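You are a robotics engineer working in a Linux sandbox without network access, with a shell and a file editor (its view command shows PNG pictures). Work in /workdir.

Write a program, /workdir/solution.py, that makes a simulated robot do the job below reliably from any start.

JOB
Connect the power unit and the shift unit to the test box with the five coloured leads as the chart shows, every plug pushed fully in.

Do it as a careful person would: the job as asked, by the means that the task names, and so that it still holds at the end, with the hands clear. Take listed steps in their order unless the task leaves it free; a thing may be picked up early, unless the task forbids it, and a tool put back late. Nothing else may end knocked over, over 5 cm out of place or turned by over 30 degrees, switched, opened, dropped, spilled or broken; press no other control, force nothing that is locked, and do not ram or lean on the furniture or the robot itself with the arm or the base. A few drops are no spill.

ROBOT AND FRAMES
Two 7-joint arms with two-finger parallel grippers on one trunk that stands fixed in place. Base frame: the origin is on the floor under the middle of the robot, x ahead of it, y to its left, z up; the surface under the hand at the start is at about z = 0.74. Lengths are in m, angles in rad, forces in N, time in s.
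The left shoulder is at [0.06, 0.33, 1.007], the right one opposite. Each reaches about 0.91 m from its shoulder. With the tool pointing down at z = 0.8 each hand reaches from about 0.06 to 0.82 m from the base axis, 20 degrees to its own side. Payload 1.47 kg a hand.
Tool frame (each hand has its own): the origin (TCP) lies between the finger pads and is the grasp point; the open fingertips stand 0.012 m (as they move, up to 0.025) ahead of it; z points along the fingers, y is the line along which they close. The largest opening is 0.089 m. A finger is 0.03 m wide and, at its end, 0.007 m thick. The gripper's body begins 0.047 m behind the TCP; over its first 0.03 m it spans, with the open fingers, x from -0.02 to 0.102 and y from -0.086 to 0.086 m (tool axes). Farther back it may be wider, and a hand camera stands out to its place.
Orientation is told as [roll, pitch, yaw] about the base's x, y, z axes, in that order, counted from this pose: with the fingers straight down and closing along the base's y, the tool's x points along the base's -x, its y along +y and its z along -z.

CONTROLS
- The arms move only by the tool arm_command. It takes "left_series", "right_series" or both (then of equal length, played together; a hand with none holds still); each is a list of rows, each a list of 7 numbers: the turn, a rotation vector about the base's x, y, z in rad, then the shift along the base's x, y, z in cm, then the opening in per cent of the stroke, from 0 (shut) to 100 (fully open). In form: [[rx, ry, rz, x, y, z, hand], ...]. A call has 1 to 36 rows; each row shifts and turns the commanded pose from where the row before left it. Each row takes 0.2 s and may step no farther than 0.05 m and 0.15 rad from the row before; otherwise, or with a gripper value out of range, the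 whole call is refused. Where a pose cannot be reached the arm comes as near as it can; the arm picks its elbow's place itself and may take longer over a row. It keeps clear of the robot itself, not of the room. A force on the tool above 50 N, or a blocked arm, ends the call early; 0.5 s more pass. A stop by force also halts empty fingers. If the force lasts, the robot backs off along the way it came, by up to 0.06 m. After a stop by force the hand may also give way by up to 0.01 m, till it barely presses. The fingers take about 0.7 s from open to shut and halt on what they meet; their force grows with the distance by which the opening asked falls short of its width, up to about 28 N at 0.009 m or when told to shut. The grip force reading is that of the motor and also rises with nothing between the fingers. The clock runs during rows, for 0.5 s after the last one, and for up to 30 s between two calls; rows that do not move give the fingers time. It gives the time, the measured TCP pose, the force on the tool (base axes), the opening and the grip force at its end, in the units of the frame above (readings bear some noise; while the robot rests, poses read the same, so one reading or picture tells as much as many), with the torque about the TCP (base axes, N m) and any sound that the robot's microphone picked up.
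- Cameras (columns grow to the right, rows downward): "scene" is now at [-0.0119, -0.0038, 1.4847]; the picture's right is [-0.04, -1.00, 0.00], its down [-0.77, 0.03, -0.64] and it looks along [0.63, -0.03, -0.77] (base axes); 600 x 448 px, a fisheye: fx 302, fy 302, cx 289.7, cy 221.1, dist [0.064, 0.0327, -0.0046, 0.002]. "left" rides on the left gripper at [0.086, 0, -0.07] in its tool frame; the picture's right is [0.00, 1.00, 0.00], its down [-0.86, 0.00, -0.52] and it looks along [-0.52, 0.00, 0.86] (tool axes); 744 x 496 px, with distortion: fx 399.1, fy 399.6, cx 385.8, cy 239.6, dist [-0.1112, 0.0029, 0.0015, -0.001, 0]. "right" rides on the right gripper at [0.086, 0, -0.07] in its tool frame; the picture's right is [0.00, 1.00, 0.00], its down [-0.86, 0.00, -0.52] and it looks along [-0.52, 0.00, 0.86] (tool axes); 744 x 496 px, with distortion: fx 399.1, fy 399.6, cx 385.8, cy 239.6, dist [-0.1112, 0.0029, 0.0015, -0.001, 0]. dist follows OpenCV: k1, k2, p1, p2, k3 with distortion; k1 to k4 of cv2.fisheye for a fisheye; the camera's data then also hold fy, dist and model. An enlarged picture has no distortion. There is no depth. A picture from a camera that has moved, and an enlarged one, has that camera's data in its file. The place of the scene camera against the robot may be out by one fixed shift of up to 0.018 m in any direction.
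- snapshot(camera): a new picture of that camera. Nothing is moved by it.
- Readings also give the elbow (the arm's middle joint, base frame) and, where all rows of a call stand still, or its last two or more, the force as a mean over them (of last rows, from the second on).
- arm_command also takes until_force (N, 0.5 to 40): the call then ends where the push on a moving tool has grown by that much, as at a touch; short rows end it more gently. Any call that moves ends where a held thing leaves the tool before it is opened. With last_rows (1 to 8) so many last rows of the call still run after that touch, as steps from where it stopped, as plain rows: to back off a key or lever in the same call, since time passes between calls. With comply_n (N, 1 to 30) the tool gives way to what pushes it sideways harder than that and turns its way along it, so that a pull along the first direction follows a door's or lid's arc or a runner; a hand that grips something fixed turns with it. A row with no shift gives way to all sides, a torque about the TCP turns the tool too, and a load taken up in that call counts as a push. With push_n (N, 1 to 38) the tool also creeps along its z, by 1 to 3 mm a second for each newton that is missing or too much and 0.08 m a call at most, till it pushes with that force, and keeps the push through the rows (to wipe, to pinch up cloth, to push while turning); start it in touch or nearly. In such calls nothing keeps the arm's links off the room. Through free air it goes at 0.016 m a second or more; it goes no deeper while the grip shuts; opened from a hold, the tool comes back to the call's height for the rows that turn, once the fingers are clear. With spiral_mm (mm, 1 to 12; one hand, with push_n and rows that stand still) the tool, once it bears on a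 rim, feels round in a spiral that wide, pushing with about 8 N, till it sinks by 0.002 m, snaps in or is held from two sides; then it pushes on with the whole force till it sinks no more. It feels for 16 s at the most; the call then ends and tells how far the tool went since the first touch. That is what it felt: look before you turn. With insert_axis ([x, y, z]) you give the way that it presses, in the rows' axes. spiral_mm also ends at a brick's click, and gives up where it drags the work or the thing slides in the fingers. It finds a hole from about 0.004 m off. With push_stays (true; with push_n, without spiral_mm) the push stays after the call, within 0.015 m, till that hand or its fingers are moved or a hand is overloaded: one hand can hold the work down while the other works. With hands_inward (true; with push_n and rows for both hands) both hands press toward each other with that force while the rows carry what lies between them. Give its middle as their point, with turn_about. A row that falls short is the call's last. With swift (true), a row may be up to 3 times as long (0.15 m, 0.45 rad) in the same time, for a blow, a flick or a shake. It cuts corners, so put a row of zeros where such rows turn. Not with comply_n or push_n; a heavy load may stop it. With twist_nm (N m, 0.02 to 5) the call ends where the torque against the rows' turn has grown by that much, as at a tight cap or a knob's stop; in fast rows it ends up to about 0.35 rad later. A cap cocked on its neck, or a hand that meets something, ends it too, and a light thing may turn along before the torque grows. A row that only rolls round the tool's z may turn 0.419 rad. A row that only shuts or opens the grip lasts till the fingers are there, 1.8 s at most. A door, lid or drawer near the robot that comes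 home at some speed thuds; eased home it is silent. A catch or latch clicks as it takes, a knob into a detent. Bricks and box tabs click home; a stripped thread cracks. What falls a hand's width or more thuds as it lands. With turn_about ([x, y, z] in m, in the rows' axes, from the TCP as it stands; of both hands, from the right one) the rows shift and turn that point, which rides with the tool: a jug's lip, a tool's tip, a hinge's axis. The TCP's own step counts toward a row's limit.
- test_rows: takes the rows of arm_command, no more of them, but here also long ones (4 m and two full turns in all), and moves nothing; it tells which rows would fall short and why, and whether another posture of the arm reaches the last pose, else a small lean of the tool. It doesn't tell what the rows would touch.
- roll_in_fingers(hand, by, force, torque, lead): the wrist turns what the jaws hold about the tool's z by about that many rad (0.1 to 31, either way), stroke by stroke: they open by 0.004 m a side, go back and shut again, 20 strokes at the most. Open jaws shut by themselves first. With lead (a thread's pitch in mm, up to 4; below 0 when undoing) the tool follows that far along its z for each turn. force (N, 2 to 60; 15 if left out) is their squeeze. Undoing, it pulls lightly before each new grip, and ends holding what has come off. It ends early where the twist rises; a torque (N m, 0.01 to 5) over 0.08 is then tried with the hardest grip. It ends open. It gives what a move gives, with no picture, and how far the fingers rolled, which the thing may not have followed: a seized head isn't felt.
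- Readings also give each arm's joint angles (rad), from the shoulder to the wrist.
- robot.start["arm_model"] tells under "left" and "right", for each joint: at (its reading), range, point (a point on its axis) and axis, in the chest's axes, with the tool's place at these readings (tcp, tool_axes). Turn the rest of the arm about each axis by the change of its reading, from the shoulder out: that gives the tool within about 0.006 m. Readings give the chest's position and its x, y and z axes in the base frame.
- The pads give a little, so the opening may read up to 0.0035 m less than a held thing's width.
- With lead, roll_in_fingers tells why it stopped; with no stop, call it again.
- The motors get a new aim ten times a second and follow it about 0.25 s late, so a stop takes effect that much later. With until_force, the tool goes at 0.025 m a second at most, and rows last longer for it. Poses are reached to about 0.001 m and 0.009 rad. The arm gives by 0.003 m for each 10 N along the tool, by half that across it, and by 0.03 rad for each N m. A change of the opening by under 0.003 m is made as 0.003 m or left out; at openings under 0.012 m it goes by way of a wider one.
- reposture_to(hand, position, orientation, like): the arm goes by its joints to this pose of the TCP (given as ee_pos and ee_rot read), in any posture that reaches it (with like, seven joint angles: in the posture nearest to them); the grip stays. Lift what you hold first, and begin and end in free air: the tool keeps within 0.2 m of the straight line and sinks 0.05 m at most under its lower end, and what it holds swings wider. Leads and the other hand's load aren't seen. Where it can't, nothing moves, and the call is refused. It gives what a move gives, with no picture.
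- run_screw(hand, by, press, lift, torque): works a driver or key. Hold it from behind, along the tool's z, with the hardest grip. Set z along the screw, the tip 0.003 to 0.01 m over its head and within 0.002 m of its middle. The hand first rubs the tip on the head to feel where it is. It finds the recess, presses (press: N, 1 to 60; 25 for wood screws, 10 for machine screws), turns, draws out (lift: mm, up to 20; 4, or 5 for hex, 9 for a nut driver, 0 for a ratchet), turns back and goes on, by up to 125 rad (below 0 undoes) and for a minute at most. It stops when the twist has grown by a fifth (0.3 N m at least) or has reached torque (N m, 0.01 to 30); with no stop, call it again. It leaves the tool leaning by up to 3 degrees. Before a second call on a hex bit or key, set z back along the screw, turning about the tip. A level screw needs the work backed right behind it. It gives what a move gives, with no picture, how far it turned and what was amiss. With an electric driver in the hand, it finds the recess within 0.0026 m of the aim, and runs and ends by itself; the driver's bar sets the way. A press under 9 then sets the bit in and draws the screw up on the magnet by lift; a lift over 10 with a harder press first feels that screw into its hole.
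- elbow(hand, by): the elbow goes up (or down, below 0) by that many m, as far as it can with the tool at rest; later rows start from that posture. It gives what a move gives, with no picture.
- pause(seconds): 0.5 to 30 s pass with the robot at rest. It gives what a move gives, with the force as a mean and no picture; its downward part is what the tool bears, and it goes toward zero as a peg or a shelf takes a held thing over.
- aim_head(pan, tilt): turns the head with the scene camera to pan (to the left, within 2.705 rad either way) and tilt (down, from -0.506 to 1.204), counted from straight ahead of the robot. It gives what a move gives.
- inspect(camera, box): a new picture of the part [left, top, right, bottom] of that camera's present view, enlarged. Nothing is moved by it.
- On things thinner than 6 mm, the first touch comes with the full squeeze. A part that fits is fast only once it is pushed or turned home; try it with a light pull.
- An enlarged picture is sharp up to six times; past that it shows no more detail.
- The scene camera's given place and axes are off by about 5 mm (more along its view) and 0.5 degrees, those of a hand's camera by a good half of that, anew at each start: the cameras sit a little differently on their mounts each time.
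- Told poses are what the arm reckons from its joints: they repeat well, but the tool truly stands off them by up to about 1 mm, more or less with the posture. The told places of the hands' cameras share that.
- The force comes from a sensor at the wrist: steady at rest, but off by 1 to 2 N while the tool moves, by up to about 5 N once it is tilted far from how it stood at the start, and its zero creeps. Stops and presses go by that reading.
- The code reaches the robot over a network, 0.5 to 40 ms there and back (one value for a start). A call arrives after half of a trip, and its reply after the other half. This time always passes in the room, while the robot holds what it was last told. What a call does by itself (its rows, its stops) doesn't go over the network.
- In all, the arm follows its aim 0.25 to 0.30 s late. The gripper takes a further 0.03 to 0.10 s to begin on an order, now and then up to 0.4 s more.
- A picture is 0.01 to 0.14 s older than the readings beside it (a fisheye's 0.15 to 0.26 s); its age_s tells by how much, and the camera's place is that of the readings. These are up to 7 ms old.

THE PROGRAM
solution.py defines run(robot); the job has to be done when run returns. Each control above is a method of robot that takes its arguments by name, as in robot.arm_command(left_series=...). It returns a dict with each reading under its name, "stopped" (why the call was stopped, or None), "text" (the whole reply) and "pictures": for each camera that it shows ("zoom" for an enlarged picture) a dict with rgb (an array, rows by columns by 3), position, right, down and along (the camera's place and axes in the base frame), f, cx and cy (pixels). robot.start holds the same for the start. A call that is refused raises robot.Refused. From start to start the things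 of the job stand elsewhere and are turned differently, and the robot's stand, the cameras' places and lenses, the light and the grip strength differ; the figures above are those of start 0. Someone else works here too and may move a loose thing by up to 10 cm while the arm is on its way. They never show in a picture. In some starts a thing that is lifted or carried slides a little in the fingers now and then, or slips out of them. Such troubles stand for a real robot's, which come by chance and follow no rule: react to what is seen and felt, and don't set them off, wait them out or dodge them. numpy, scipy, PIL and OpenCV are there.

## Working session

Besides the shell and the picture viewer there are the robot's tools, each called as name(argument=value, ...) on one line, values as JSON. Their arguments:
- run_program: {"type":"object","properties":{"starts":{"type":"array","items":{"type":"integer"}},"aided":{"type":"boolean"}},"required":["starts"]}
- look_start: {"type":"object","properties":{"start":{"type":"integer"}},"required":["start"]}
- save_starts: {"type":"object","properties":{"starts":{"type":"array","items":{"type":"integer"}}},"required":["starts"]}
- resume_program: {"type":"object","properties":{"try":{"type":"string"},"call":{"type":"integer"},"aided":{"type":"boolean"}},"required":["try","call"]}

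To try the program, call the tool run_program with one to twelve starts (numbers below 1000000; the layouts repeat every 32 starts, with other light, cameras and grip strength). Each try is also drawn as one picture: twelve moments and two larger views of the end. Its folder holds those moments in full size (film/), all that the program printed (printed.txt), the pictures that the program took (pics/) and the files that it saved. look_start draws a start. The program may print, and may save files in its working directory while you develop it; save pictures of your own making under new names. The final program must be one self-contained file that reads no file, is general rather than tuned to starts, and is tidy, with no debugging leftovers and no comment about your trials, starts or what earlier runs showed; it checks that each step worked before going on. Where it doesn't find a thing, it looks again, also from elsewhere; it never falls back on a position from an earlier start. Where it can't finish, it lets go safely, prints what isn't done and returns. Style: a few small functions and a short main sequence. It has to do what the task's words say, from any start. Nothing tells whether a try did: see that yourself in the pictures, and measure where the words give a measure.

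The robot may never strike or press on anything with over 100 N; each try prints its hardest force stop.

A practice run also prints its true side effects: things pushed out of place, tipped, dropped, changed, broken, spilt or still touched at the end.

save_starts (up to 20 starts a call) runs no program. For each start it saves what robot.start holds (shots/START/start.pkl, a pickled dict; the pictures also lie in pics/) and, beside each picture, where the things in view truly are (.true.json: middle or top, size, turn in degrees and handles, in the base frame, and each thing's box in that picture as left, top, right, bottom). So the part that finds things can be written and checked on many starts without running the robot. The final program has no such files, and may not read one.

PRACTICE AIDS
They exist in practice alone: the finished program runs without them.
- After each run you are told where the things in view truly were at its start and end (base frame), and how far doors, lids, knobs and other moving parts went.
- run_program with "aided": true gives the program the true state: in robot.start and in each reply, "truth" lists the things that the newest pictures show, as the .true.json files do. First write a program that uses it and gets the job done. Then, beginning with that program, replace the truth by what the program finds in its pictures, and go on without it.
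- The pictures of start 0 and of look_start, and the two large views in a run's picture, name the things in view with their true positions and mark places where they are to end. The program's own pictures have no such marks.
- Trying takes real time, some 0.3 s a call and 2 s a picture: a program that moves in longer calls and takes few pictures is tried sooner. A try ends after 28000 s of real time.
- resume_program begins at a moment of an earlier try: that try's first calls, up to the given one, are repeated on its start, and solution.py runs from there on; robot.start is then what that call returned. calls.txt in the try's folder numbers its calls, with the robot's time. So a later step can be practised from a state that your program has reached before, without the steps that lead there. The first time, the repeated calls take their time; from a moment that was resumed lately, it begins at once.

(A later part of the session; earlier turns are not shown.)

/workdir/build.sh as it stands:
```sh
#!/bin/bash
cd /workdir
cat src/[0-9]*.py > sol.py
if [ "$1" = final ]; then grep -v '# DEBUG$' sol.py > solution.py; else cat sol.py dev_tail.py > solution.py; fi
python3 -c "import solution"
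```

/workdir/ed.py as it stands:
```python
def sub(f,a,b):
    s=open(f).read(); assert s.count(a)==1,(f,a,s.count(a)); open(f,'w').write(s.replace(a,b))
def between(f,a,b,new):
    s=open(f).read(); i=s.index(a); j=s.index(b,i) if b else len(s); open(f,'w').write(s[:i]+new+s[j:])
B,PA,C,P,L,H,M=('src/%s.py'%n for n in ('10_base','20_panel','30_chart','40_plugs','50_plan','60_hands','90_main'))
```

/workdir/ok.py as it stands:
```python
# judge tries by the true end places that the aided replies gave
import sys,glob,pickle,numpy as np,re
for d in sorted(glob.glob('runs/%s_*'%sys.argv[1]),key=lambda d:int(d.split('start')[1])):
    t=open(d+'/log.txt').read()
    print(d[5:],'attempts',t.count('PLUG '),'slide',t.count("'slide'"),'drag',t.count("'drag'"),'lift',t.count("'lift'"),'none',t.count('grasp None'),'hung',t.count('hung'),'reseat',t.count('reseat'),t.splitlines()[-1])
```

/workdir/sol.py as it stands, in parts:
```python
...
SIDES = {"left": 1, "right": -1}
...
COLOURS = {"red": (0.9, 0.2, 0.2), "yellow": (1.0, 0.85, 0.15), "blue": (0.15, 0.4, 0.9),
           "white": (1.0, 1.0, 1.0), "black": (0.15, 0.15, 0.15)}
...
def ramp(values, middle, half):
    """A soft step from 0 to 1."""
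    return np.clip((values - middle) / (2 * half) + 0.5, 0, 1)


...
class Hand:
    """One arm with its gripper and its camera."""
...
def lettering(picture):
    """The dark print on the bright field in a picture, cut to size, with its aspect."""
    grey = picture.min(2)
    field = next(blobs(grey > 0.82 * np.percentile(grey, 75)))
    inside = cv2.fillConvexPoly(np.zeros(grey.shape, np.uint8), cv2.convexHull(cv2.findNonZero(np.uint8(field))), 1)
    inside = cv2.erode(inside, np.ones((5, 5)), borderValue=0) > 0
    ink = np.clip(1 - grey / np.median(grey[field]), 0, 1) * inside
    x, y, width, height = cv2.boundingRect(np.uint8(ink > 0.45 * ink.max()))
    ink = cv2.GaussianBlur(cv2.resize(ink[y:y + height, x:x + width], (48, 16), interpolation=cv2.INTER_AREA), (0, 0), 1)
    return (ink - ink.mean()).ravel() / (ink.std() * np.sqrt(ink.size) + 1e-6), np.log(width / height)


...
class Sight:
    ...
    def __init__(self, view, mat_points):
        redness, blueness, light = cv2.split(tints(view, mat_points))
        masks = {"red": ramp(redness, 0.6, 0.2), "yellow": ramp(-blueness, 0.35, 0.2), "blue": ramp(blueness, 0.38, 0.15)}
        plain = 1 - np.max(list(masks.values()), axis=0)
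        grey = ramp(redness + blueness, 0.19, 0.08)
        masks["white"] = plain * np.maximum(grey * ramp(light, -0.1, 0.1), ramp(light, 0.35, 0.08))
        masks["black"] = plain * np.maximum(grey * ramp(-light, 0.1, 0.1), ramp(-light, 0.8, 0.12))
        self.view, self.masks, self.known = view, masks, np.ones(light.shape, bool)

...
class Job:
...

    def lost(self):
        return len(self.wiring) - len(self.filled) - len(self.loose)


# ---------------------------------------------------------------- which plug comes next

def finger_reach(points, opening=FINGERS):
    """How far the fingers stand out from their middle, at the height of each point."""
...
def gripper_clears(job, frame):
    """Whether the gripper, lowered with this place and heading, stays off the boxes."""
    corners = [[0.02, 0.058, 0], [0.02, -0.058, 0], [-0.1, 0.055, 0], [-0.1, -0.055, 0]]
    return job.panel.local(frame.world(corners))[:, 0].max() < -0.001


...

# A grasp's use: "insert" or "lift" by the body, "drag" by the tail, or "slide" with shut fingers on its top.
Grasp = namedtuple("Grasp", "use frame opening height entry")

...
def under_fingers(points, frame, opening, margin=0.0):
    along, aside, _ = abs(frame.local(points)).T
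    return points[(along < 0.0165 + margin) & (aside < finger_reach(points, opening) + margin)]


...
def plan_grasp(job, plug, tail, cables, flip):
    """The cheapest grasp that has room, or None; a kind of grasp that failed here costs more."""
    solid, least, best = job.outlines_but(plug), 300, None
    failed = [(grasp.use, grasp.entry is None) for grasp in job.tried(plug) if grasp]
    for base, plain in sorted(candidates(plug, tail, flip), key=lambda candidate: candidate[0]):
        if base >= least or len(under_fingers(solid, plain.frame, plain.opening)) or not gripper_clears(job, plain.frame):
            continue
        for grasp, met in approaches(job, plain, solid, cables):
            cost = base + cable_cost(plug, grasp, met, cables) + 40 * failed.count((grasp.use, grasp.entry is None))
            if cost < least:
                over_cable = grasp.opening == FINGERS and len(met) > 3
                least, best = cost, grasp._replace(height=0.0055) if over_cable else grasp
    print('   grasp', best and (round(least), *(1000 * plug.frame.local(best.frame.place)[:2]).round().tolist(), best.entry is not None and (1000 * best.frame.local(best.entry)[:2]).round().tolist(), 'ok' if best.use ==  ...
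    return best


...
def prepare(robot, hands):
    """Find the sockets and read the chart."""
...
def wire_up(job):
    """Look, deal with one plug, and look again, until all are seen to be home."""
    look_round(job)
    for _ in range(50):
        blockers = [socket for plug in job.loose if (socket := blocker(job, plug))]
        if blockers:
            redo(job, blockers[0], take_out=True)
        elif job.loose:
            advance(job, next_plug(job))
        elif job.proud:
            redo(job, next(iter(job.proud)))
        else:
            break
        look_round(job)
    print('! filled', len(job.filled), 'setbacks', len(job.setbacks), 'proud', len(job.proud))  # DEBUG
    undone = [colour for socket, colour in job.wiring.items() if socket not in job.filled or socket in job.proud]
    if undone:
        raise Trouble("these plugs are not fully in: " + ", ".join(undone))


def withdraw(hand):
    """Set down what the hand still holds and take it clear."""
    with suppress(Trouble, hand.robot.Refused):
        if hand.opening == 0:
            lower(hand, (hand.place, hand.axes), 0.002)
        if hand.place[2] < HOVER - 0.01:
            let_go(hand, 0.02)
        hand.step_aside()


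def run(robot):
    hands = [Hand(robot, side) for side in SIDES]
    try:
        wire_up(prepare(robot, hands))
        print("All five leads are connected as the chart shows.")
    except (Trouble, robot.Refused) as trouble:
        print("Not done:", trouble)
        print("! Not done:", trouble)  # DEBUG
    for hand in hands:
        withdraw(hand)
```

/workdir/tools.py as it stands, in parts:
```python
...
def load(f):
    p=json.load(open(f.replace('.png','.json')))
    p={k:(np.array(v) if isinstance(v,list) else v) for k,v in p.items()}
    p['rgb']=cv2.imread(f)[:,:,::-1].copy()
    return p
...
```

```bash
cd /workdir && cat > /tmp/t.py <<'EOF'
import pickle,sys
for d in sys.argv[1:]:
    st,log=pickle.load(open('runs/%s/rec.pkl'%d,'rb'))
    print(d)
    last={}
    for i,(n,kw,q) in enumerate(log):
        for t in q.get('truth') or []:
            if t['name'].endswith('plug') and t['centre'][2]>0.778 and t['centre'][0]>0.555:
                k=(t['name'],round(t['centre'][1]*200)*5)
                v=t['centre'][0]
                if last.get(k,[None])[-1]!=v: last.setdefault(k,[]).extend([i,v])
    for k in last: print(' ',k,last[k])
    print(t)
EOF
python3 /tmp/t.py 030_start110; grep -n "check blue\|check black" runs/030_start110/log.txt | tail -12; ls runs/030_start110
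```

```text
030_start110
  ('black plug', -140) [55, 0.559, 56, 0.563, 172, 0.562]
  ('black plug', -295) [76, 0.563]
  ('white plug', -345) [113, 0.563]
  ('blue plug', -245) [133, 0.563]
  ('blue plug', -50) [153, 0.562]
  ('white plug', -95) [211, 0.563]
  ('red plug', -5) [232, 0.563]
  ('red plug', 215) [253, 0.563]
  ('yellow plug', 155) [274, 0.563]
  ('yellow plug', 40) [295, 0.563]
{'name': 'black plug', 'centre': [0.562, -0.14, 0.782], 'size': [0.018, 0.014, 0.048], 'yaw': -90.0, 'tilt': 90, 'foot_top_z': [0.775, 0.789]}
229:   check blue -0.3 0.6 0.74 truth d=[-1.4 -1.1 -1.7] dyaw=1 tilt=92
233:   check black -0.6 1.1 0.68 truth d=[-1.6 -0.4 -1. ] dyaw=-1 tilt=89
234:   check black -2.6 -0.9 0.66 truth d=[-0.6  0.3 -0.4] dyaw=-1 tilt=90
236:   check blue -0.7 -0.1 0.73 truth d=[-0.4 -0.7 -0.3] dyaw=0 tilt=89
248:   check blue -0.3 0.7 0.74 truth d=[-1.4 -1.1 -1.7] dyaw=1 tilt=92
253:   check black -0.4 -0.2 0.7 truth d=[-1.6 -0.4 -1. ] dyaw=-1 tilt=89
254:   check black -1.9 -2.0 0.66 truth d=[-0.6  0.3 -0.4] dyaw=-1 tilt=90
256:   check blue -0.2 -1.1 0.73 truth d=[-0.4 -0.7 -0.3] dyaw=0 tilt=89
262:   check blue -0.3 1.1 0.74 truth d=[-1.4 -1.1 -1.7] dyaw=1 tilt=92
267:   check black -0.6 -0.3 0.69 truth d=[-1.6 -1.4 -1. ] dyaw=0 tilt=90
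268:   check black -2.3 -2.0 0.67 truth d=[-0.6 -0.7 -0.4] dyaw=0 tilt=90
270:   check blue -0.5 -1.5 0.72 truth d=[-0.4 -0.7 -0.3] dyaw=0 tilt=89
calls.txt
film
film.png
log.txt
pics
printed.txt
rec.pkl
solution.py
```

```bash
cd /workdir && cat > /tmp/t.py <<'EOF'
import pickle,sys
st,log=pickle.load(open('runs/030_start110/rec.pkl','rb'))
for i in list(range(150,156))+list(range(308,315)):
    n,kw,q=log[i]
    side='left' if 'left_series' in kw else 'right'
    print(i,n,{k:v for k,v in kw.items() if 'series' not in k and k!='turn_about'},q.get(side+'_ee_pos'),q.get(side+'_force'),[ (t['centre'],t['yaw'],t['tilt']) for t in q.get('truth') or [] if t['name']==('blue plug' if i<200 else 'black plug') and t['centre'][0]>0.55 and t['centre'][1]>-0.2], [l for l in q['text'].splitlines() if l.startswith('heard') or 'felt' in l or 'went' in l])
EOF
python3 /tmp/t.py | cut -c1-420
```

```text
150 arm_command {'until_force': 5} [0.5273, -0.049, 0.8028] [0.0, -0.3, 0.0] [] []
151 inspect {'camera': 'left', 'box': [276, 189, 500, 461]} None None [] []
152 arm_command {'until_force': 5} [0.5382, -0.0482, 0.8027] [0.0, -0.1, -0.2] [] []
153 arm_command {'push_n': 22, 'spiral_mm': 4, 'insert_axis': [0.9999988874051431, -0.0014917065649631119, -0.0]} [0.551, -0.049, 0.8023] [4.4, -2.1, -2.1] [([0.562, -0.05, 0.781], -91.0, 92)] ['the left tool went since the first touch: [0.0107, 0.0005, -0.0005]', 'heard: snap']
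154 arm_command {} [0.551, -0.0491, 0.8024] [0.0, -0.3, -0.1] [([0.562, -0.05, 0.781], -90.0, 92)] []
155 arm_command {'until_force': 3} [0.549, -0.0489, 0.9] [0.1, -0.4, -0.1] [([0.562, -0.05, 0.781], -90.0, 92)] []
308 arm_command {'until_force': 3.5} [0.5534, -0.2944, 0.8018] [-0.4, -0.4, 0.2] [([0.562, -0.139, 0.782], -91.0, 89)] []
309 arm_command {} [0.5534, -0.2947, 0.8018] [-0.1, -1.1, 0.2] [([0.562, -0.139, 0.782], -91.0, 89)] []
310 arm_command {'push_n': 25, 'spiral_mm': 4, 'insert_axis': [0.9999988874051431, -0.0014917065649631119, -0.0]} [0.5535, -0.2954, 0.8025] [-10.7, -2.1, 0.6] [([0.562, -0.14, 0.782], -90.0, 90)] ['the right tool went since the first touch: [-0.0002, -0.0008, 0.0002]']
311 arm_command {} [0.5535, -0.2954, 0.8025] [-0.6, -0.3, -0.1] [([0.562, -0.14, 0.782], -90.0, 90)] []
312 arm_command {'until_force': 3} [0.5564, -0.2969, 0.9012] [-0.5, -0.3, -0.1] [([0.562, -0.14, 0.782], -90.0, 90)] []
313 arm_command {} [0.5446, 0.1114, 0.9787] [0.0, -0.3, 0.1] [([0.562, -0.14, 0.782], -90.0, 90)] []
314 arm_command {} [0.5439, -0.2101, 0.9783] [-0.4, -0.3, 0.0] [([0.562, -0.14, 0.782], -90.0, 90)] []
```

```bash
cd /workdir && cat > /tmp/t.py <<'EOF'
import pickle,sys,glob,collections,numpy as np
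aft=collections.Counter(); end=collections.Counter(); nos=collections.Counter()
for d in sorted(glob.glob('runs/02[0-9]_*')+glob.glob('runs/03*')):
    try: st,log=pickle.load(open(d+'/rec.pkl','rb'))
    except Exception: continue
    for i,(n,kw,q) in enumerate(log):
        if 'spiral_mm' in kw and q.get('truth'):
            side='left' if 'left_series' in kw else 'right'
            p=np.array(q[side+'_ee_pos'])
            ts=[t for t in q['truth'] if t['name'].endswith('plug') and abs(t['centre'][1]-p[1])<0.008 and t['centre'][2]>0.775]
            if ts:
                x=ts[0]['centre'][0]; g=round(((0.463-x+0.025)%0.05-0.025)*1000)
                (aft if 'snap' in q['text'] else nos)[g]+=1
print('after snap',sorted(aft.items())); print('no snap',sorted(nos.items()))
EOF
python3 /tmp/t.py
```

```text
after snap [(0, 210), (1, 2)]
no snap [(0, 2), (2, 3), (4, 4), (6, 2), (12, 5), (14, 1)]
```

```bash
cd /workdir && cat > /tmp/e.py <<'EOF'
from ed import *
sub(C,'''    ink = cv2.GaussianBlur(cv2.resize(ink[y:y + height, x:x + width], (48, 16), interpolation=cv2.INTER_AREA), (0, 0), 1)
''','''    ink = cv2.resize(ink[y:y + height, x:x + width], (48, 16), interpolation=cv2.INTER_AREA)
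    ink = cv2.GaussianBlur(ink, (0, 0), 1)
''')
sub(P,'''        masks = {"red": ramp(redness, 0.6, 0.2), "yellow": ramp(-blueness, 0.35, 0.2), "blue": ramp(blueness, 0.38, 0.15)}
''','''        masks = {"red": ramp(redness, 0.6, 0.2), "yellow": ramp(-blueness, 0.35, 0.2),
                 "blue": ramp(blueness, 0.38, 0.15)}
''')
sub(L,'''        if base >= least or len(under_fingers(solid, plain.frame, plain.opening)) or not gripper_clears(job, plain.frame):
            continue
''','''        if base >= least:
            break
        if len(under_fingers(solid, plain.frame, plain.opening)) or not gripper_clears(job, plain.frame):
            continue
''')
sub(L,'''# A grasp's use: "insert" or "lift" by the body, "drag" by the tail, or "slide" with shut fingers on its top.
''','''# Uses: "insert", "lift" or "redo" by the body, "drag" by the tail, or "slide" with shut fingers on the top.
''')
sub(L,'''    def lost(self):
        return len(self.wiring) - len(self.filled) - len(self.loose)
''','''    def lost(self):
        return len(self.wiring) - len(self.filled) - len(self.loose)

    def undone(self):
        """The colours of the leads that are not seen to be home at both ends."""
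        return {colour for socket, colour in self.wiring.items() if socket not in self.filled or socket in self.proud}
''')
between(M,'''    undone = [colour for socket''','''

def withdraw''','')
between(M,'def run(robot):',None,'''def run(robot):
    hands, job = [Hand(robot, side) for side in SIDES], None
    try:
        job = prepare(robot, hands)
        wire_up(job)
    except Exception as trouble:              # whatever it is, the hands have to let go
        print("Stopped:", trouble)
        __import__('traceback').print_exc(file=__import__('sys').stdout); print("! Stopped:", trouble)  # DEBUG
    for hand in hands:
        withdraw(hand)
    undone = job.undone() if job else COLOURS
    print(f"Not done: leads not fully connected: {', '.join(undone)}." if undone else "All five leads are connected.")
''')
EOF
PYTHONPATH=. python3 /tmp/e.py && ./build.sh && sed -n 20,70p src/90_main.py; awk 'length>120 && !/DEBUG/ {print FILENAME": "FNR": "length}' src/*.py; python3 -m pyflakes sol.py 2>/dev/null | head
```

```text
def wire_up(job):
    """Look, deal with one plug, and look again, until all are seen to be home."""
    look_round(job)
    for _ in range(50):
        blockers = [socket for plug in job.loose if (socket := blocker(job, plug))]
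        if blockers:
            redo(job, blockers[0], take_out=True)
        elif job.loose:
            advance(job, next_plug(job))
        elif job.proud:
            redo(job, next(iter(job.proud)))
        else:
            break
        look_round(job)
    print('! filled', len(job.filled), 'setbacks', len(job.setbacks), 'proud', len(job.proud))  # DEBUG


def withdraw(hand):
    """Set down what the hand still holds and take it clear."""
    with suppress(Trouble, hand.robot.Refused):
        if hand.opening == 0:
            lower(hand, (hand.place, hand.axes), 0.002)
        if hand.place[2] < HOVER - 0.01:
            let_go(hand, 0.02)
        hand.step_aside()


def run(robot):
    hands, job = [Hand(robot, side) for side in SIDES], None
    try:
        job = prepare(robot, hands)
        wire_up(job)
    except Exception as trouble:              # whatever it is, the hands have to let go
        print("Stopped:", trouble)
        __import__('traceback').print_exc(file=__import__('sys').stdout); print("! Stopped:", trouble)  # DEBUG
    for hand in hands:
        withdraw(hand)
    undone = job.undone() if job else COLOURS
    print(f"Not done: leads not fully connected: {', '.join(undone)}." if undone else "All five leads are connected.")
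```

run_program(starts=[32,34,35,36,37,38,39,40,41])

```text
start 32: the program ran to its end; ended at 419 s after 257 calls; force stops 0; side effects: none; picture: runs/031_start32/film.png
truly, at the start (base frame, m): red lead middle [0.301, 0.169, 0.743]; red plug middle [0.395, 0.248, 0.747], turned -63.0 degrees; red plug middle [0.42, 0.198, 0.747], turned -63.0 degrees; yellow lead middle [0.288, 0.06, 0.743]; yellow plug middle [0.387, 0.133, 0.747], turned -66.0 degrees; yellow plug middle [0.407, 0.082, 0.747], turned -68.0 degrees; blue lead middle [0.29, 0.006, 0.745]; blue plug middle [0.397, -0.049, 0.747], turned -101.0 degrees; blue plug middle [0.416, 0.003, 0.747], turned -104.0 degrees; white lead middle [0.287, -0.145, 0.743]; white plug middle [0.409, -0.159, 0.747], turned -83.0 degrees; white plug middle [0.402, -0.103, 0.747], turned -83.0 degrees; black lead middle [0.271, -0.28, 0.743]; black plug middle [0.394, -0.271, 0.747], turned -73.0 degrees; black plug middle [0.377, -0.218, 0.747], turned -73.0 degrees
truly, at the end (base frame, m): red lead middle [0.358, 0.154, 0.768]; red plug middle [0.463, 0.263, 0.782], turned -89.0 degrees; red plug middle [0.463, 0.045, 0.782], turned -90.0 degrees; yellow lead middle [0.348, 0.147, 0.762]; yellow plug middle [0.463, 0.207, 0.782], turned -90.0 degrees; yellow plug middle [0.463, 0.09, 0.782], turned -90.0 degrees; blue lead middle [0.355, -0.097, 0.762]; blue plug middle [0.463, -0.194, 0.782], turned -91.0 degrees; blue plug middle [0.463, 0.0, 0.782], turned -90.0 degrees; white lead middle [0.365, -0.17, 0.768]; white plug middle [0.463, -0.295, 0.782], turned -90.0 degrees; white plug middle [0.463, -0.045, 0.782], turned -90.0 degrees; black lead middle [0.35, -0.169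, 0.763]; black plug middle [0.463, -0.245, 0.782], turned -90.0 degrees; black plug middle [0.463, -0.09, 0.782], turned -89.0 degrees
! filled 10 setbacks 0 proud 0

start 34: the program ran to its end; ended at 543 s after 307 calls; force stops 1, the hardest at 50 N; side effects: none; picture: runs/031_start34/film.png
truly, at the start (base frame, m): red lead middle [0.385, 0.234, 0.743]; red plug middle [0.506, 0.215, 0.747], turned -112.0 degrees; red plug middle [0.485, 0.163, 0.747], turned -112.0 degrees; yellow lead middle [0.357, 0.09, 0.743]; yellow plug middle [0.48, 0.086, 0.747], turned -105.0 degrees; yellow plug middle [0.465, 0.032, 0.747], turned -105.0 degrees; blue lead middle [0.313, -0.031, 0.743]; blue plug middle [0.422, -0.089, 0.747], turned -105.0 degrees; blue plug middle [0.436, -0.034, 0.747], turned -105.0 degrees; white lead middle [0.315, -0.143, 0.743]; white plug middle [0.422, -0.203, 0.747], turned -106.0 degrees; white plug middle [0.438, -0.149, 0.747], turned -106.0 degrees; black lead middle [0.378, -0.326, 0.743]; black plug middle [0.497, -0.357, 0.747], turned -91.0 degrees; black plug middle [0.498, -0.301, 0.747], turned -91.0 degrees
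truly, at the end (base frame, m): red lead middle [0.407, 0.104, 0.767]; red plug middle [0.513, 0.213, 0.782], turned -89.0 degrees; red plug middle [0.513, -0.005, 0.782], turned -91.0 degrees; yellow lead middle [0.398, 0.1, 0.762]; yellow plug middle [0.513, 0.157, 0.782], turned -90.0 degrees; yellow plug middle [0.513, 0.04, 0.782], turned -90.0 degrees; blue lead middle [0.405, -0.147, 0.762]; blue plug middle [0.513, -0.244, 0.782], turned -91.0 degrees; blue plug middle [0.513, -0.05, 0.782], turned -89.0 degrees; white lead middle [0.415, -0.22, 0.768]; white plug middle [0.513, -0.345, 0.782], turned -90.0 degrees; white plug middle [0.513, -0.095, 0.782], turned -89.0 degrees; black lead middle [0.4, -0.219, 0.763]; black plug middle [0.513, -0.295, 0.782], turned -90.0 degrees; black plug middle [0.513, -0.14, 0.782], turned -90.0 degrees
! filled 10 setbacks 2 proud 0

start 35: the program ran to its end; ended at 475 s after 266 calls; force stops 0; side effects: none; picture: runs/031_start35/film.png
truly, at the start (base frame, m): red lead middle [0.353, 0.226, 0.743]; red plug middle [0.474, 0.243, 0.747], turned -95.0 degrees; red plug middle [0.469, 0.187, 0.747], turned -95.0 degrees; yellow lead middle [0.349, 0.07, 0.743]; yellow plug middle [0.469, 0.097, 0.747], turned -91.0 degrees; yellow plug middle [0.468, 0.041, 0.747], turned -91.0 degrees; blue lead middle [0.324, -0.047, 0.743]; blue plug middle [0.446, -0.057, 0.747], turned -82.0 degrees; blue plug middle [0.438, -0.002, 0.747], turned -82.0 degrees; white lead middle [0.33, -0.183, 0.743]; white plug middle [0.453, -0.184, 0.747], turned -77.0 degrees; white plug middle [0.44, -0.129, 0.747], turned -77.0 degrees; black lead middle [0.392, -0.355, 0.743]; black plug middle [0.506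, -0.307, 0.747], turned -54.0 degrees; black plug middle [0.473, -0.262, 0.747], turned -54.0 degrees
truly, at the end (base frame, m): red lead middle [0.407, 0.104, 0.768]; red plug middle [0.513, 0.213, 0.782], turned -89.0 degrees; red plug middle [0.513, -0.005, 0.782], turned -91.0 degrees; yellow lead middle [0.398, 0.1, 0.762]; yellow plug middle [0.513, 0.157, 0.782], turned -90.0 degrees; yellow plug middle [0.513, 0.04, 0.782], turned -90.0 degrees; blue lead middle [0.404, -0.148, 0.768]; blue plug middle [0.513, -0.245, 0.782], turned -90.0 degrees; blue plug middle [0.513, -0.05, 0.782], turned -90.0 degrees; white lead middle [0.414, -0.22, 0.77]; white plug middle [0.513, -0.344, 0.782], turned -91.0 degrees; white plug middle [0.513, -0.095, 0.782], turned -89.0 degrees; black lead middle [0.4, -0.218, 0.763]; black plug middle [0.513, -0.295, 0.782], turned -90.0 degrees; black plug middle [0.513, -0.14, 0.782], turned -90.0 degrees
! filled 10 setbacks 1 proud 0

start 36: the program ran to its end; ended at 686 s after 400 calls; force stops 0; side effects: none; picture: runs/031_start36/film.png
truly, at the start (base frame, m): red lead middle [0.334, 0.382, 0.743]; red plug middle [0.456, 0.366, 0.747], turned -110.0 degrees; red plug middle [0.437, 0.313, 0.747], turned -110.0 degrees; yellow lead middle [0.3, 0.237, 0.743]; yellow plug middle [0.421, 0.216, 0.747], turned -113.0 degrees; yellow plug middle [0.399, 0.165, 0.747], turned -113.0 degrees; blue lead middle [0.273, 0.087, 0.743]; blue plug middle [0.368, 0.009, 0.747], turned -116.0 degrees; blue plug middle [0.393, 0.059, 0.747], turned -116.0 degrees; white lead middle [0.295, -0.064, 0.743]; white plug middle [0.413, -0.1, 0.747], turned -94.0 degrees; white plug middle [0.416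, -0.045, 0.747], turned -94.0 degrees; black lead middle [0.335, -0.158, 0.743]; black plug middle [0.437, -0.227, 0.747], turned -111.0 degrees; black plug middle [0.457, -0.175, 0.747], turned -111.0 degrees
truly, at the end (base frame, m): red lead middle [0.359, 0.204, 0.763]; red plug middle [0.463, 0.313, 0.782], turned -90.0 degrees; red plug middle [0.463, 0.095, 0.782], turned -90.0 degrees; yellow lead middle [0.348, 0.198, 0.763]; yellow plug middle [0.463, 0.257, 0.782], turned -90.0 degrees; yellow plug middle [0.463, 0.14, 0.782], turned -90.0 degrees; blue lead middle [0.354, -0.047, 0.766]; blue plug middle [0.463, -0.145, 0.782], turned -91.0 degrees; blue plug middle [0.463, 0.05, 0.782], turned -89.0 degrees; white lead middle [0.365, -0.119, 0.769]; white plug middle [0.463, -0.245, 0.783], turned -90.0 degrees; white plug middle [0.463, 0.005, 0.782], turned -89.0 degrees; black lead middle [0.35, -0.119, 0.761]; black plug middle [0.463, -0.195, 0.782], turned -90.0 degrees; black plug middle [0.463, -0.04, 0.782], turned -89.0 degrees
! filled 10 setbacks 2 proud 0

start 37: the program ran to its end; ended at 430 s after 254 calls; force stops 0; side effects: none; picture: runs/031_start37/film.png
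truly, at the start (base frame, m): red lead middle [0.332, 0.051, 0.743]; red plug middle [0.453, 0.073, 0.747], turned -93.0 degrees; red plug middle [0.45, 0.017, 0.747], turned -93.0 degrees; yellow lead middle [0.406, 0.056, 0.751]; yellow plug middle [0.524, 0.077, 0.747], turned -94.0 degrees; yellow plug middle [0.52, 0.021, 0.747], turned -95.0 degrees; blue lead middle [0.403, -0.067, 0.743]; blue plug middle [0.496, -0.147, 0.747], turned -118.0 degrees; blue plug middle [0.522, -0.098, 0.747], turned -118.0 degrees; white lead middle [0.411, -0.206, 0.743]; white plug middle [0.526, -0.249, 0.747], turned -97.0 degrees; white plug middle [0.533, -0.194, 0.747], turned -97.0 degrees; black lead middle [0.411, -0.441, 0.743]; black plug middle [0.532, -0.417, 0.747], turned -66.0 degrees; black plug middle [0.509, -0.366, 0.747], turned -65.0 degrees
truly, at the end (base frame, m): red lead middle [0.458, 0.054, 0.765]; red plug middle [0.563, 0.163, 0.782], turned -89.0 degrees; red plug middle [0.563, -0.054, 0.782], turned -90.0 degrees; yellow lead middle [0.451, 0.045, 0.768]; yellow plug middle [0.563, 0.107, 0.782], turned -90.0 degrees; yellow plug middle [0.563, -0.01, 0.782], turned -90.0 degrees; blue lead middle [0.455, -0.197, 0.762]; blue plug middle [0.563, -0.295, 0.782], turned -91.0 degrees; blue plug middle [0.563, -0.1, 0.782], turned -90.0 degrees; white lead middle [0.465, -0.27, 0.768]; white plug middle [0.563, -0.395, 0.782], turned -90.0 degrees; white plug middle [0.563, -0.145, 0.782], turned -89.0 degrees; black lead middle [0.45, -0.268, 0.763]; black plug middle [0.563, -0.345, 0.782], turned -90.0 degrees; black plug middle [0.563, -0.19, 0.782], turned -89.0 degrees
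! filled 10 setbacks 0 proud 0

start 38: the program ran to its end; ended at 718 s after 379 calls; force stops 0; side effects: none; picture: runs/031_start38/film.png
truly, at the start (base frame, m): red lead middle [0.378, 0.205, 0.743]; red plug middle [0.477, 0.278, 0.747], turned -67.0 degrees; red plug middle [0.5, 0.227, 0.747], turned -67.0 degrees; yellow lead middle [0.283, 0.058, 0.744]; yellow plug middle [0.405, 0.076, 0.747], turned -94.0 degrees; yellow plug middle [0.399, 0.021, 0.747], turned -96.0 degrees; blue lead middle [0.364, 0.088, 0.743]; blue plug middle [0.479, 0.043, 0.747], turned -98.0 degrees; blue plug middle [0.487, 0.099, 0.747], turned -98.0 degrees; white lead middle [0.308, -0.149, 0.743]; white plug middle [0.427, -0.182, 0.747], turned -92.0 degrees; white plug middle [0.429, -0.126, 0.747], turned -92.0 degrees; black lead middle [0.26, -0.259, 0.743]; black plug middle [0.373, -0.308, 0.747], turned -100.0 degrees; black plug middle [0.383, -0.253, 0.747], turned -100.0 degrees
truly, at the end (base frame, m): red lead middle [0.462, 0.123, 0.819]; red plug middle [0.513, 0.213, 0.782], turned -90.0 degrees; red plug middle [0.512, -0.004, 0.782], turned -93.0 degrees; yellow lead middle [0.398, 0.097, 0.769]; yellow plug middle [0.513, 0.04, 0.783], turned 90.0 degrees; yellow plug middle [0.513, 0.157, 0.782], turned 90.0 degrees; blue lead middle [0.408, -0.126, 0.769]; blue plug middle [0.512, -0.244, 0.782], turned -93.0 degrees; blue plug middle [0.513, -0.05, 0.782], turned -90.0 degrees; white lead middle [0.415, -0.221, 0.766]; white plug middle [0.513, -0.345, 0.782], turned -90.0 degrees; white plug middle [0.513, -0.095, 0.782], turned -89.0 degrees; black lead middle [0.4, -0.218, 0.762]; black plug middle [0.513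, -0.295, 0.782], turned -91.0 degrees; black plug middle [0.513, -0.14, 0.782], turned -89.0 degrees
! filled 10 setbacks 6 proud 0

start 39: the program ran to its end; ended at 462 s after 270 calls; force stops 0; side effects: none; picture: runs/031_start39/film.png
truly, at the start (base frame, m): red lead middle [0.256, 0.202, 0.744]; red plug middle [0.367, 0.261, 0.747], turned -72.0 degrees; red plug middle [0.367, 0.232, 0.747], turned -59.0 degrees; yellow lead middle [0.298, 0.14, 0.745]; yellow plug middle [0.42, 0.14, 0.747], turned -99.0 degrees; yellow plug middle [0.407, 0.088, 0.747], turned -106.0 degrees; blue lead middle [0.294, -0.002, 0.743]; blue plug middle [0.412, -0.038, 0.747], turned -94.0 degrees; blue plug middle [0.415, 0.018, 0.747], turned -94.0 degrees; white lead middle [0.276, -0.152, 0.743]; white plug middle [0.399, -0.149, 0.747], turned -75.0 degrees; white plug middle [0.385, -0.095, 0.747], turned -75.0 degrees; black lead middle [0.257, -0.28, 0.743]; black plug middle [0.377, -0.254, 0.747], turned -65.0 degrees; black plug middle [0.353, -0.204, 0.747], turned -65.0 degrees
truly, at the end (base frame, m): red lead middle [0.358, 0.154, 0.766]; red plug middle [0.463, 0.263, 0.782], turned -89.0 degrees; red plug middle [0.463, 0.045, 0.782], turned -91.0 degrees; yellow lead middle [0.348, 0.15, 0.763]; yellow plug middle [0.463, 0.207, 0.782], turned -90.0 degrees; yellow plug middle [0.463, 0.09, 0.782], turned -90.0 degrees; blue lead middle [0.355, -0.098, 0.762]; blue plug middle [0.463, -0.195, 0.782], turned -91.0 degrees; blue plug middle [0.463, 0.0, 0.782], turned -89.0 degrees; white lead middle [0.365, -0.17, 0.768]; white plug middle [0.463, -0.295, 0.782], turned -90.0 degrees; white plug middle [0.463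, -0.045, 0.782], turned -90.0 degrees; black lead middle [0.35, -0.168, 0.763]; black plug middle [0.463, -0.245, 0.782], turned -90.0 degrees; black plug middle [0.463, -0.09, 0.782], turned -90.0 degrees
! filled 10 setbacks 1 proud 0

start 40: the program ran to its end; ended at 1189 s after 639 calls; force stops 0; side effects: none; picture: runs/031_start40/film.png
truly, at the start (base frame, m): red lead middle [0.312, 0.219, 0.743]; red plug middle [0.402, 0.304, 0.747], turned -60.0 degrees; red plug middle [0.43, 0.255, 0.747], turned -60.0 degrees; yellow lead middle [0.258, 0.082, 0.743]; yellow plug middle [0.363, 0.146, 0.747], turned -72.0 degrees; yellow plug middle [0.38, 0.093, 0.747], turned -72.0 degrees; blue lead middle [0.26, -0.028, 0.761]; blue plug middle [0.378, -0.008, 0.749], turned -65.0 degrees; blue plug middle [0.358, 0.043, 0.75], turned -143.0 degrees; white lead middle [0.303, -0.047, 0.743]; white plug middle [0.401, -0.122, 0.747], turned -112.0 degrees; white plug middle [0.424, -0.07, 0.747], turned -115.0 degrees; black lead middle [0.248, -0.231, 0.743]; black plug middle [0.365, -0.269, 0.747], turned -95.0 degrees; black plug middle [0.37, -0.213, 0.747], turned -95.0 degrees
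truly, at the end (base frame, m): red lead middle [0.359, 0.154, 0.763]; red plug middle [0.463, 0.263, 0.782], turned -90.0 degrees; red plug middle [0.463, 0.045, 0.782], turned -90.0 degrees; yellow lead middle [0.348, 0.149, 0.763]; yellow plug middle [0.463, 0.207, 0.782], turned -90.0 degrees; yellow plug middle [0.463, 0.09, 0.782], turned -90.0 degrees; blue lead middle [0.37, -0.096, 0.777]; blue plug middle [0.463, -0.194, 0.782], turned 89.0 degrees; blue plug middle [0.463, 0.0, 0.782], turned 90.0 degrees; white lead middle [0.365, -0.172, 0.767]; white plug middle [0.463, -0.294, 0.782], turned -91.0 degrees; white plug middle [0.463, -0.045, 0.782], turned -88.0 degrees; black lead middle [0.351, -0.172, 0.76]; black plug middle [0.463, -0.245, 0.782], turned -91.0 degrees; black plug middle [0.463, -0.09, 0.782], turned -89.0 degrees
! filled 10 setbacks 23 proud 0

start 41: the program ran to its end; ended at 488 s after 275 calls; force stops 0; side effects: none; picture: runs/031_start41/film.png
truly, at the start (base frame, m): red lead middle [0.288, 0.196, 0.743]; red plug middle [0.403, 0.241, 0.747], turned -82.0 degrees; red plug middle [0.411, 0.185, 0.747], turned -82.0 degrees; yellow lead middle [0.286, 0.046, 0.743]; yellow plug middle [0.379, 0.127, 0.747], turned -62.0 degrees; yellow plug middle [0.404, 0.077, 0.747], turned -65.0 degrees; blue lead middle [0.265, -0.021, 0.744]; blue plug middle [0.381, -0.045, 0.747], turned -89.0 degrees; blue plug middle [0.388, -0.012, 0.747], turned -96.0 degrees; white lead middle [0.259, -0.122, 0.743]; white plug middle [0.376, -0.16, 0.747], turned -95.0 degrees; white plug middle [0.38, -0.104, 0.747], turned -95.0 degrees; black lead middle [0.32, -0.272, 0.743]; black plug middle [0.434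, -0.318, 0.747], turned -99.0 degrees; black plug middle [0.443, -0.262, 0.747], turned -99.0 degrees
truly, at the end (base frame, m): red lead middle [0.358, 0.154, 0.767]; red plug middle [0.463, 0.263, 0.782], turned -90.0 degrees; red plug middle [0.463, 0.045, 0.782], turned -90.0 degrees; yellow lead middle [0.347, 0.149, 0.761]; yellow plug middle [0.463, 0.207, 0.782], turned -90.0 degrees; yellow plug middle [0.462, 0.091, 0.781], turned -91.0 degrees; blue lead middle [0.355, -0.098, 0.762]; blue plug middle [0.463, -0.195, 0.782], turned -90.0 degrees; blue plug middle [0.463, 0.0, 0.782], turned -89.0 degrees; white lead middle [0.365, -0.17, 0.768]; white plug middle [0.463, -0.295, 0.782], turned -90.0 degrees; white plug middle [0.463, -0.045, 0.782], turned -89.0 degrees; black lead middle [0.35, -0.169, 0.763]; black plug middle [0.463, -0.245, 0.782], turned -90.0 degrees; black plug middle [0.463, -0.09, 0.782], turned -89.0 degrees
! filled 10 setbacks 1 proud 0
```

```bash
cd /workdir && python3 ok.py 031 && python3 brief.py 031 38 40 34 41 36 | cut -c1-300
```

```text
031_start32 attempts 10 slide 0 drag 0 lift 0 none 0 hung 0 reseat 0 cpu 8.432203041
031_start34 attempts 12 slide 0 drag 1 lift 0 none 0 hung 0 reseat 0 cpu 10.199262791
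031_start35 attempts 11 slide 0 drag 1 lift 0 none 0 hung 0 reseat 0 cpu 9.045874882
031_start36 attempts 18 slide 0 drag 1 lift 3 none 0 hung 0 reseat 0 cpu 13.437689744
031_start37 attempts 10 slide 0 drag 0 lift 0 none 0 hung 0 reseat 0 cpu 8.311064755
031_start38 attempts 17 slide 1 drag 1 lift 1 none 0 hung 1 reseat 1 cpu 12.655009392
031_start39 attempts 11 slide 0 drag 1 lift 0 none 0 hung 0 reseat 0 cpu 9.154723928000001
031_start40 attempts 33 slide 5 drag 8 lift 9 none 0 hung 0 reseat 0 cpu 23.657969361
031_start41 attempts 11 slide 0 drag 1 lift 0 none 0 hung 0 reseat 0 cpu 9.187400353000001
== runs/031_start34
1 blue right [-0.049 -0.080] -16 -> -0.195 77 | fit 10 0.79 -1.2 | park [ 0.461 -0.104] -17 | carry [ 0.461 -0.103 0.779] [ 0.460 -0.104 0.770] 0.018
4 red left [-0.026  0.244] -141 -> 0.263 140 FLIP | grasp (75, -38.0, -0.0, False, 'drag') 9 | down 0.0  | width 0.003 | shove [-37. 0.] [-38. 0.]
11 white right [-0.087 -0.168] -36 -> -0.295 283 | swept [-0.3 0.1] None | All five leads are connected.
== runs/031_start36
2 black right [-0.022  -0.223] -21 -> -0.09 85 | grasp (73, -21.0, 0.0, False, 'lift') 14 | park [ 0.414 -0.161] -21 | carry [ 0.432 -0.166 0.768] [ 0.394 -0.154 0.766] 0.017
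7 black right [-0.021 -0.224 ] -20 -> -0.09 184 | grasp (75, -38.0, 0.0, False, 'drag') 14 | width 0.003 | shove [-38. 13.] [-36. 12.]
9 black right [-0.041 -0.271] -31 -> -0.245 222 | grasp (78, -21.0, -0.0, [0.0, 0.0], 'lift') 14 | swept [ 0.2 -0.3] None | park [ 0.418 -0.185] -32 | carry [ 0.413 -0.211 0.791] [ 0.400 -0.174 0.767] 0.017
10 black right [-0.042 -0.271] -35 -> -0.245 242 | carry [ 0.415 -0.211 0.797] [ 0.415 -0.195 0.802] 0.017 | park [ 0.418 -0.185] 0 | carry [ 0.415 -0.211 0.798 ] [ 0.401 -0.185 0.767] 0.017 | check white 1.8 2.0 0.7
11 blue right [-0.112 -0.038 ] -26 -> -0.195 262 | check white 2.1 1.8 0.7
12 blue left [-0.075  -0.002] 46 -> 0.0 283 | check white 2.0 1.1 0.7
13 black right [-0.045 -0.269 ] -37 -> -0.245 304 | carry [ 0.411 -0.209 0.798] [ 0.414 -0.195 0.802] 0.017 | park [ 0.402 -0.295] 0 | carry [ 0.411 -0.209 0.802] [ 0.385 -0.295 0.767 ] 0.017 | check white 2.3 2.0 0.7
14 black right [-0.049 -0.269] -39 -> -0.245 324 | grasp (73, -21.0, 0.0, False, 'lift') 14 | park [ 0.423 -0.195] 0 | carry [ 0.406 -0.207 0.796] [ 0.401 -0.195 0.766] 0.017 | check white 2.5 1.9 0.71
15 unplug white 341 | park [ 0.381 -0.258] 0 | check white -58.6 -11.9 0.0
16 black right [-0.051 -0.269] -40 -> -0.245 357 | check white -45.0 4.8 -0.05
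17 white right [-0.098 -0.291] -45 -> -0.295 378 | pushed 22 [-2.8 1. 0.8] [] 0.017 it sank and bears again, or is held from two sides | pushed 28 [1.4 1.2 0. ] ['heard: snap'] 0.017 it sank and bears again, or is held from two sides | All five leads are connected.
== runs/031_start38
8 yellow left [-0.109 -0.029] -16 -> 0.207 208 | swept [ 0.1 -0. ] None | down 0.012 
9 yellow left [-0.107 -0.021] -15 -> 0.207 225 | swept [ 0.5 -0.3] None | carry [ 0.422 -0.020 0.840] [0.478 0.157 0.801] 0.018 | park [ 0.392 -0.023] -15 | carry [ 0.415 -0.021 0.839] [ 0.387 -0.022 0.766] 0.018 | hung [ 1.8 -2.7 -1.2] [ 0.415 -0.021 0.820] | check blue 1.7 -1.2 0.73
10 yellow right [-0.098 -0.007] -32 -> 0.207 250 | grasp (126, -17.0, -5.0, [-30.0, -18.0], 'slide') 1 | swept [-0.6 0.1] None | press 0.012 True | shove [-62. 62.] [-62. 62.] | check blue 2.0 1.3 0.75
11 yellow right [-0.104 -0.036] -9 -> 0.091 272 | grasp (81, -21.0, -2.0, False, 'lift') 13 | down 0.009  | check blue 2.1 1.0 0.75
12 yellow left [-0.103  -0.008] -19 -> 0.207 286 | grasp (86, -73.0, 0.0, False, 'drag') 15 | width 0.003 | shove [-50. 62.] [-49. 64.] | check blue 1.9 1.1 0.74
13 yellow left [-0.145  0.087] 23 -> 0.207 304 | swept [ 0.1 -0.9] None | down 0.006  | check blue 1.7 1.1 0.74
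14 yellow left [-0.143  0.085] 20 -> 0.207 321 | check blue 2.1 1.0 0.74
15 yellow right [-0.118 -0.041] -63 -> 0.091 342 | pushed 22 [-4.3 -1.2 0. ] [] 0.018 it sank and bears again, or is held from two sides | pushed 28 [-0.5 -1.1 0.1] ['heard: snap'] 0.018 it sank and bears again, or is held from two sides | check blue 2.0 1.0 0.74
16 reseat blue 364 | pushed 25 [-0.1 0.2 1. ] [] 0.018 None | All five leads are connected.
== runs/031_start40
4 blue right [-0.107  0.001 ] 11 -> -0.194 125 | width 0.014 | roll
6 blue left [-0.130 -0.079] 77 -> -0.0 163 | grasp (65, -5.0, -0.0, [0.0, 0.0], 'lift') 14 | swept [-0.2 0.2] None | park [ 0.334 -0.067] 27
7 blue left [-0.144 -0.068] 80 -> -0.0 181 | grasp (60, -5.0, -0.0, False, 'lift') 14 | park [ 0.332 -0.068] 30
12 blue left [-0.143 -0.07  ] 78 -> -0.0 280 | grasp (95, -1.0, -0.0, False, 'slide') 14 | press 0.013 True | shove [ 0. 25.] [-0. 25.]
13 blue left [-0.142  -0.047] 79 -> -0.0 297 | grasp (60, -5.0, 0.0, False, 'lift') 14 | park [ 0.334 -0.048] 28
14 blue left [-0.140 -0.050] 74 -> -0.0 313 | grasp (78, -38.0, -0.0, False, 'drag') 14 | width 0.003 | shove [-13. -25.] [-12. -26.]
15 blue left [-0.148 -0.079] 82 -> -0.0 329 | grasp (100, -5.0, -0.0, False, 'lift') 14 | park [ 0.328 -0.067] 31
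16 blue left [-0.147 -0.069] 79 -> -0.0 345 | grasp (108, -38.0, -0.0, False, 'drag') 14 | width 0.003 | shove [-25. -12.] [-26. -11.]
17 blue left [-0.172  -0.082] 93 -> -0.0 361 | grasp (60, -5.0, -0.0, False, 'lift') 14 | park [ 0.329 -0.070] 43
18 blue left [-0.142  -0.068] 75 -> -0.0 377 | grasp (124, -38.0, 0.0, [0.0, 0.0], 'drag') 14 | swept [0.2 0.6] None | width 0.003 | shove [-25. -12.] [-26. -11.]
19 blue left [-0.166 -0.081] 91 -> -0.0 396 | grasp (95, -1.0, -0.0, False, 'slide') 14 | press 0.013 True | shove [13. 25.] [11. 25.]
20 blue left [-0.156 -0.056] 87 -> -0.0 413 | grasp (95, -1.0, 0.0, False, 'slide') 14 | press 0.013 True | shove [13. 25.] [11. 25.]
21 blue left [-0.144 -0.037] 82 -> -0.0 430 | grasp (95, -1.0, 0.0, False, 'slide') 14 | press 0.013 True | shove [13. 25.] [11. 25.]
22 blue left [-0.130 -0.033] 75 -> -0.0 447 | grasp (60, -5.0, 0.0, False, 'lift') 14 | park [ 0.345 -0.033] 23
23 blue left [-0.131 -0.038] 71 -> -0.0 463 | grasp (115, -38.0, 0.0, False, 'drag') 14 | width 0.003 | shove [-13. -25.] [-12. -26.]
24 blue left [-0.140 -0.065] 73 -> -0.0 479 | grasp (164, -43.0, -0.0, [0.0, 0.0], 'drag') 14 | swept [-0.2 -0.3] None | down 0.005 
25 blue left [-0.130 -0.067] 70 -> -0.0 496 | grasp (100, -5.0, 0.0, False, 'lift') 14 | park [ 0.333 -0.055] 19
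26 blue left [-0.145 -0.057] 72 -> -0.0 512 | grasp (140, -5.0, -0.0, False, 'lift') 14 | park [ 0.331 -0.057] 21 | carry [ 0.326 -0.059 0.767] [ 0.326 -0.059 0.767] 0.017
27 blue left [-0.146 -0.059] 70 -> -0.0 528 | grasp (156, -38.0, -0.0, False, 'drag') 14 | width 0.003 | shove [-13. -25.] [-11. -26.]
28 blue left [-0.156 -0.084] 81 -> -0.0 544 | grasp (81, -25.0, -0.0, [0.0, 0.0], 'lift') 14 | swept [-0.4 0.6] None | park [ 0.332 -0.06 ] 30
29 blue left [-0.159 -0.059] 81 -> -0.0 563 | grasp (131, -58.0, -3.0, [-0.0, 6.0], 'drag') 14 | swept [ 1. -0.6] None | down 0.005 
30 blue left [-0.133 -0.058] 71 -> -0.0 580 | grasp (135, -1.0, -0.0, False, 'slide') 14 | press 0.013 True | shove [ 0. 25.] [-1. 25.]
31 blue left [-0.132 -0.037] 72 -> -0.0 597 | grasp (129, -72.0, -7.0, [-0.0, 6.0], 'drag') 14 | swept [ 0.2 -0.3] None | down 0.004  | width 0.0
32 blue left [-0.098 -0.040] 58 -> -0.0 615 | swept [ 0.7 -0.1] None | All five leads are connected.
== runs/031_start41
0 blue right [-0.092 -0.013] -5 -> -0.0 45 | down 0.004 
5 white right [-0.079 -0.176] -34 -> -0.295 149 | swept [-0.8 0.6] None
6 yellow left [-0.073  0.074] 26 -> 0.09 173 | pushed 22 [-3.1 1. -0.9] [] 0.017 it sank and bears again, or is held from two sides | pushed 28 [2.3 1.2 0.3] ['heard: snap'] 0.017 it sank and bears again, or is held from two sides
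7 red left [-0.068  0.184] 8 -> 0.045 195 | grasp (86, -73.0, -0.0, False, 'drag') 15 | down 0.000  | width 0.003 | shove [-50. 13.] [-53. 10.]
10 yellow left [-0.039  0.170] 15 -> 0.207 254 | All five leads are connected.
```

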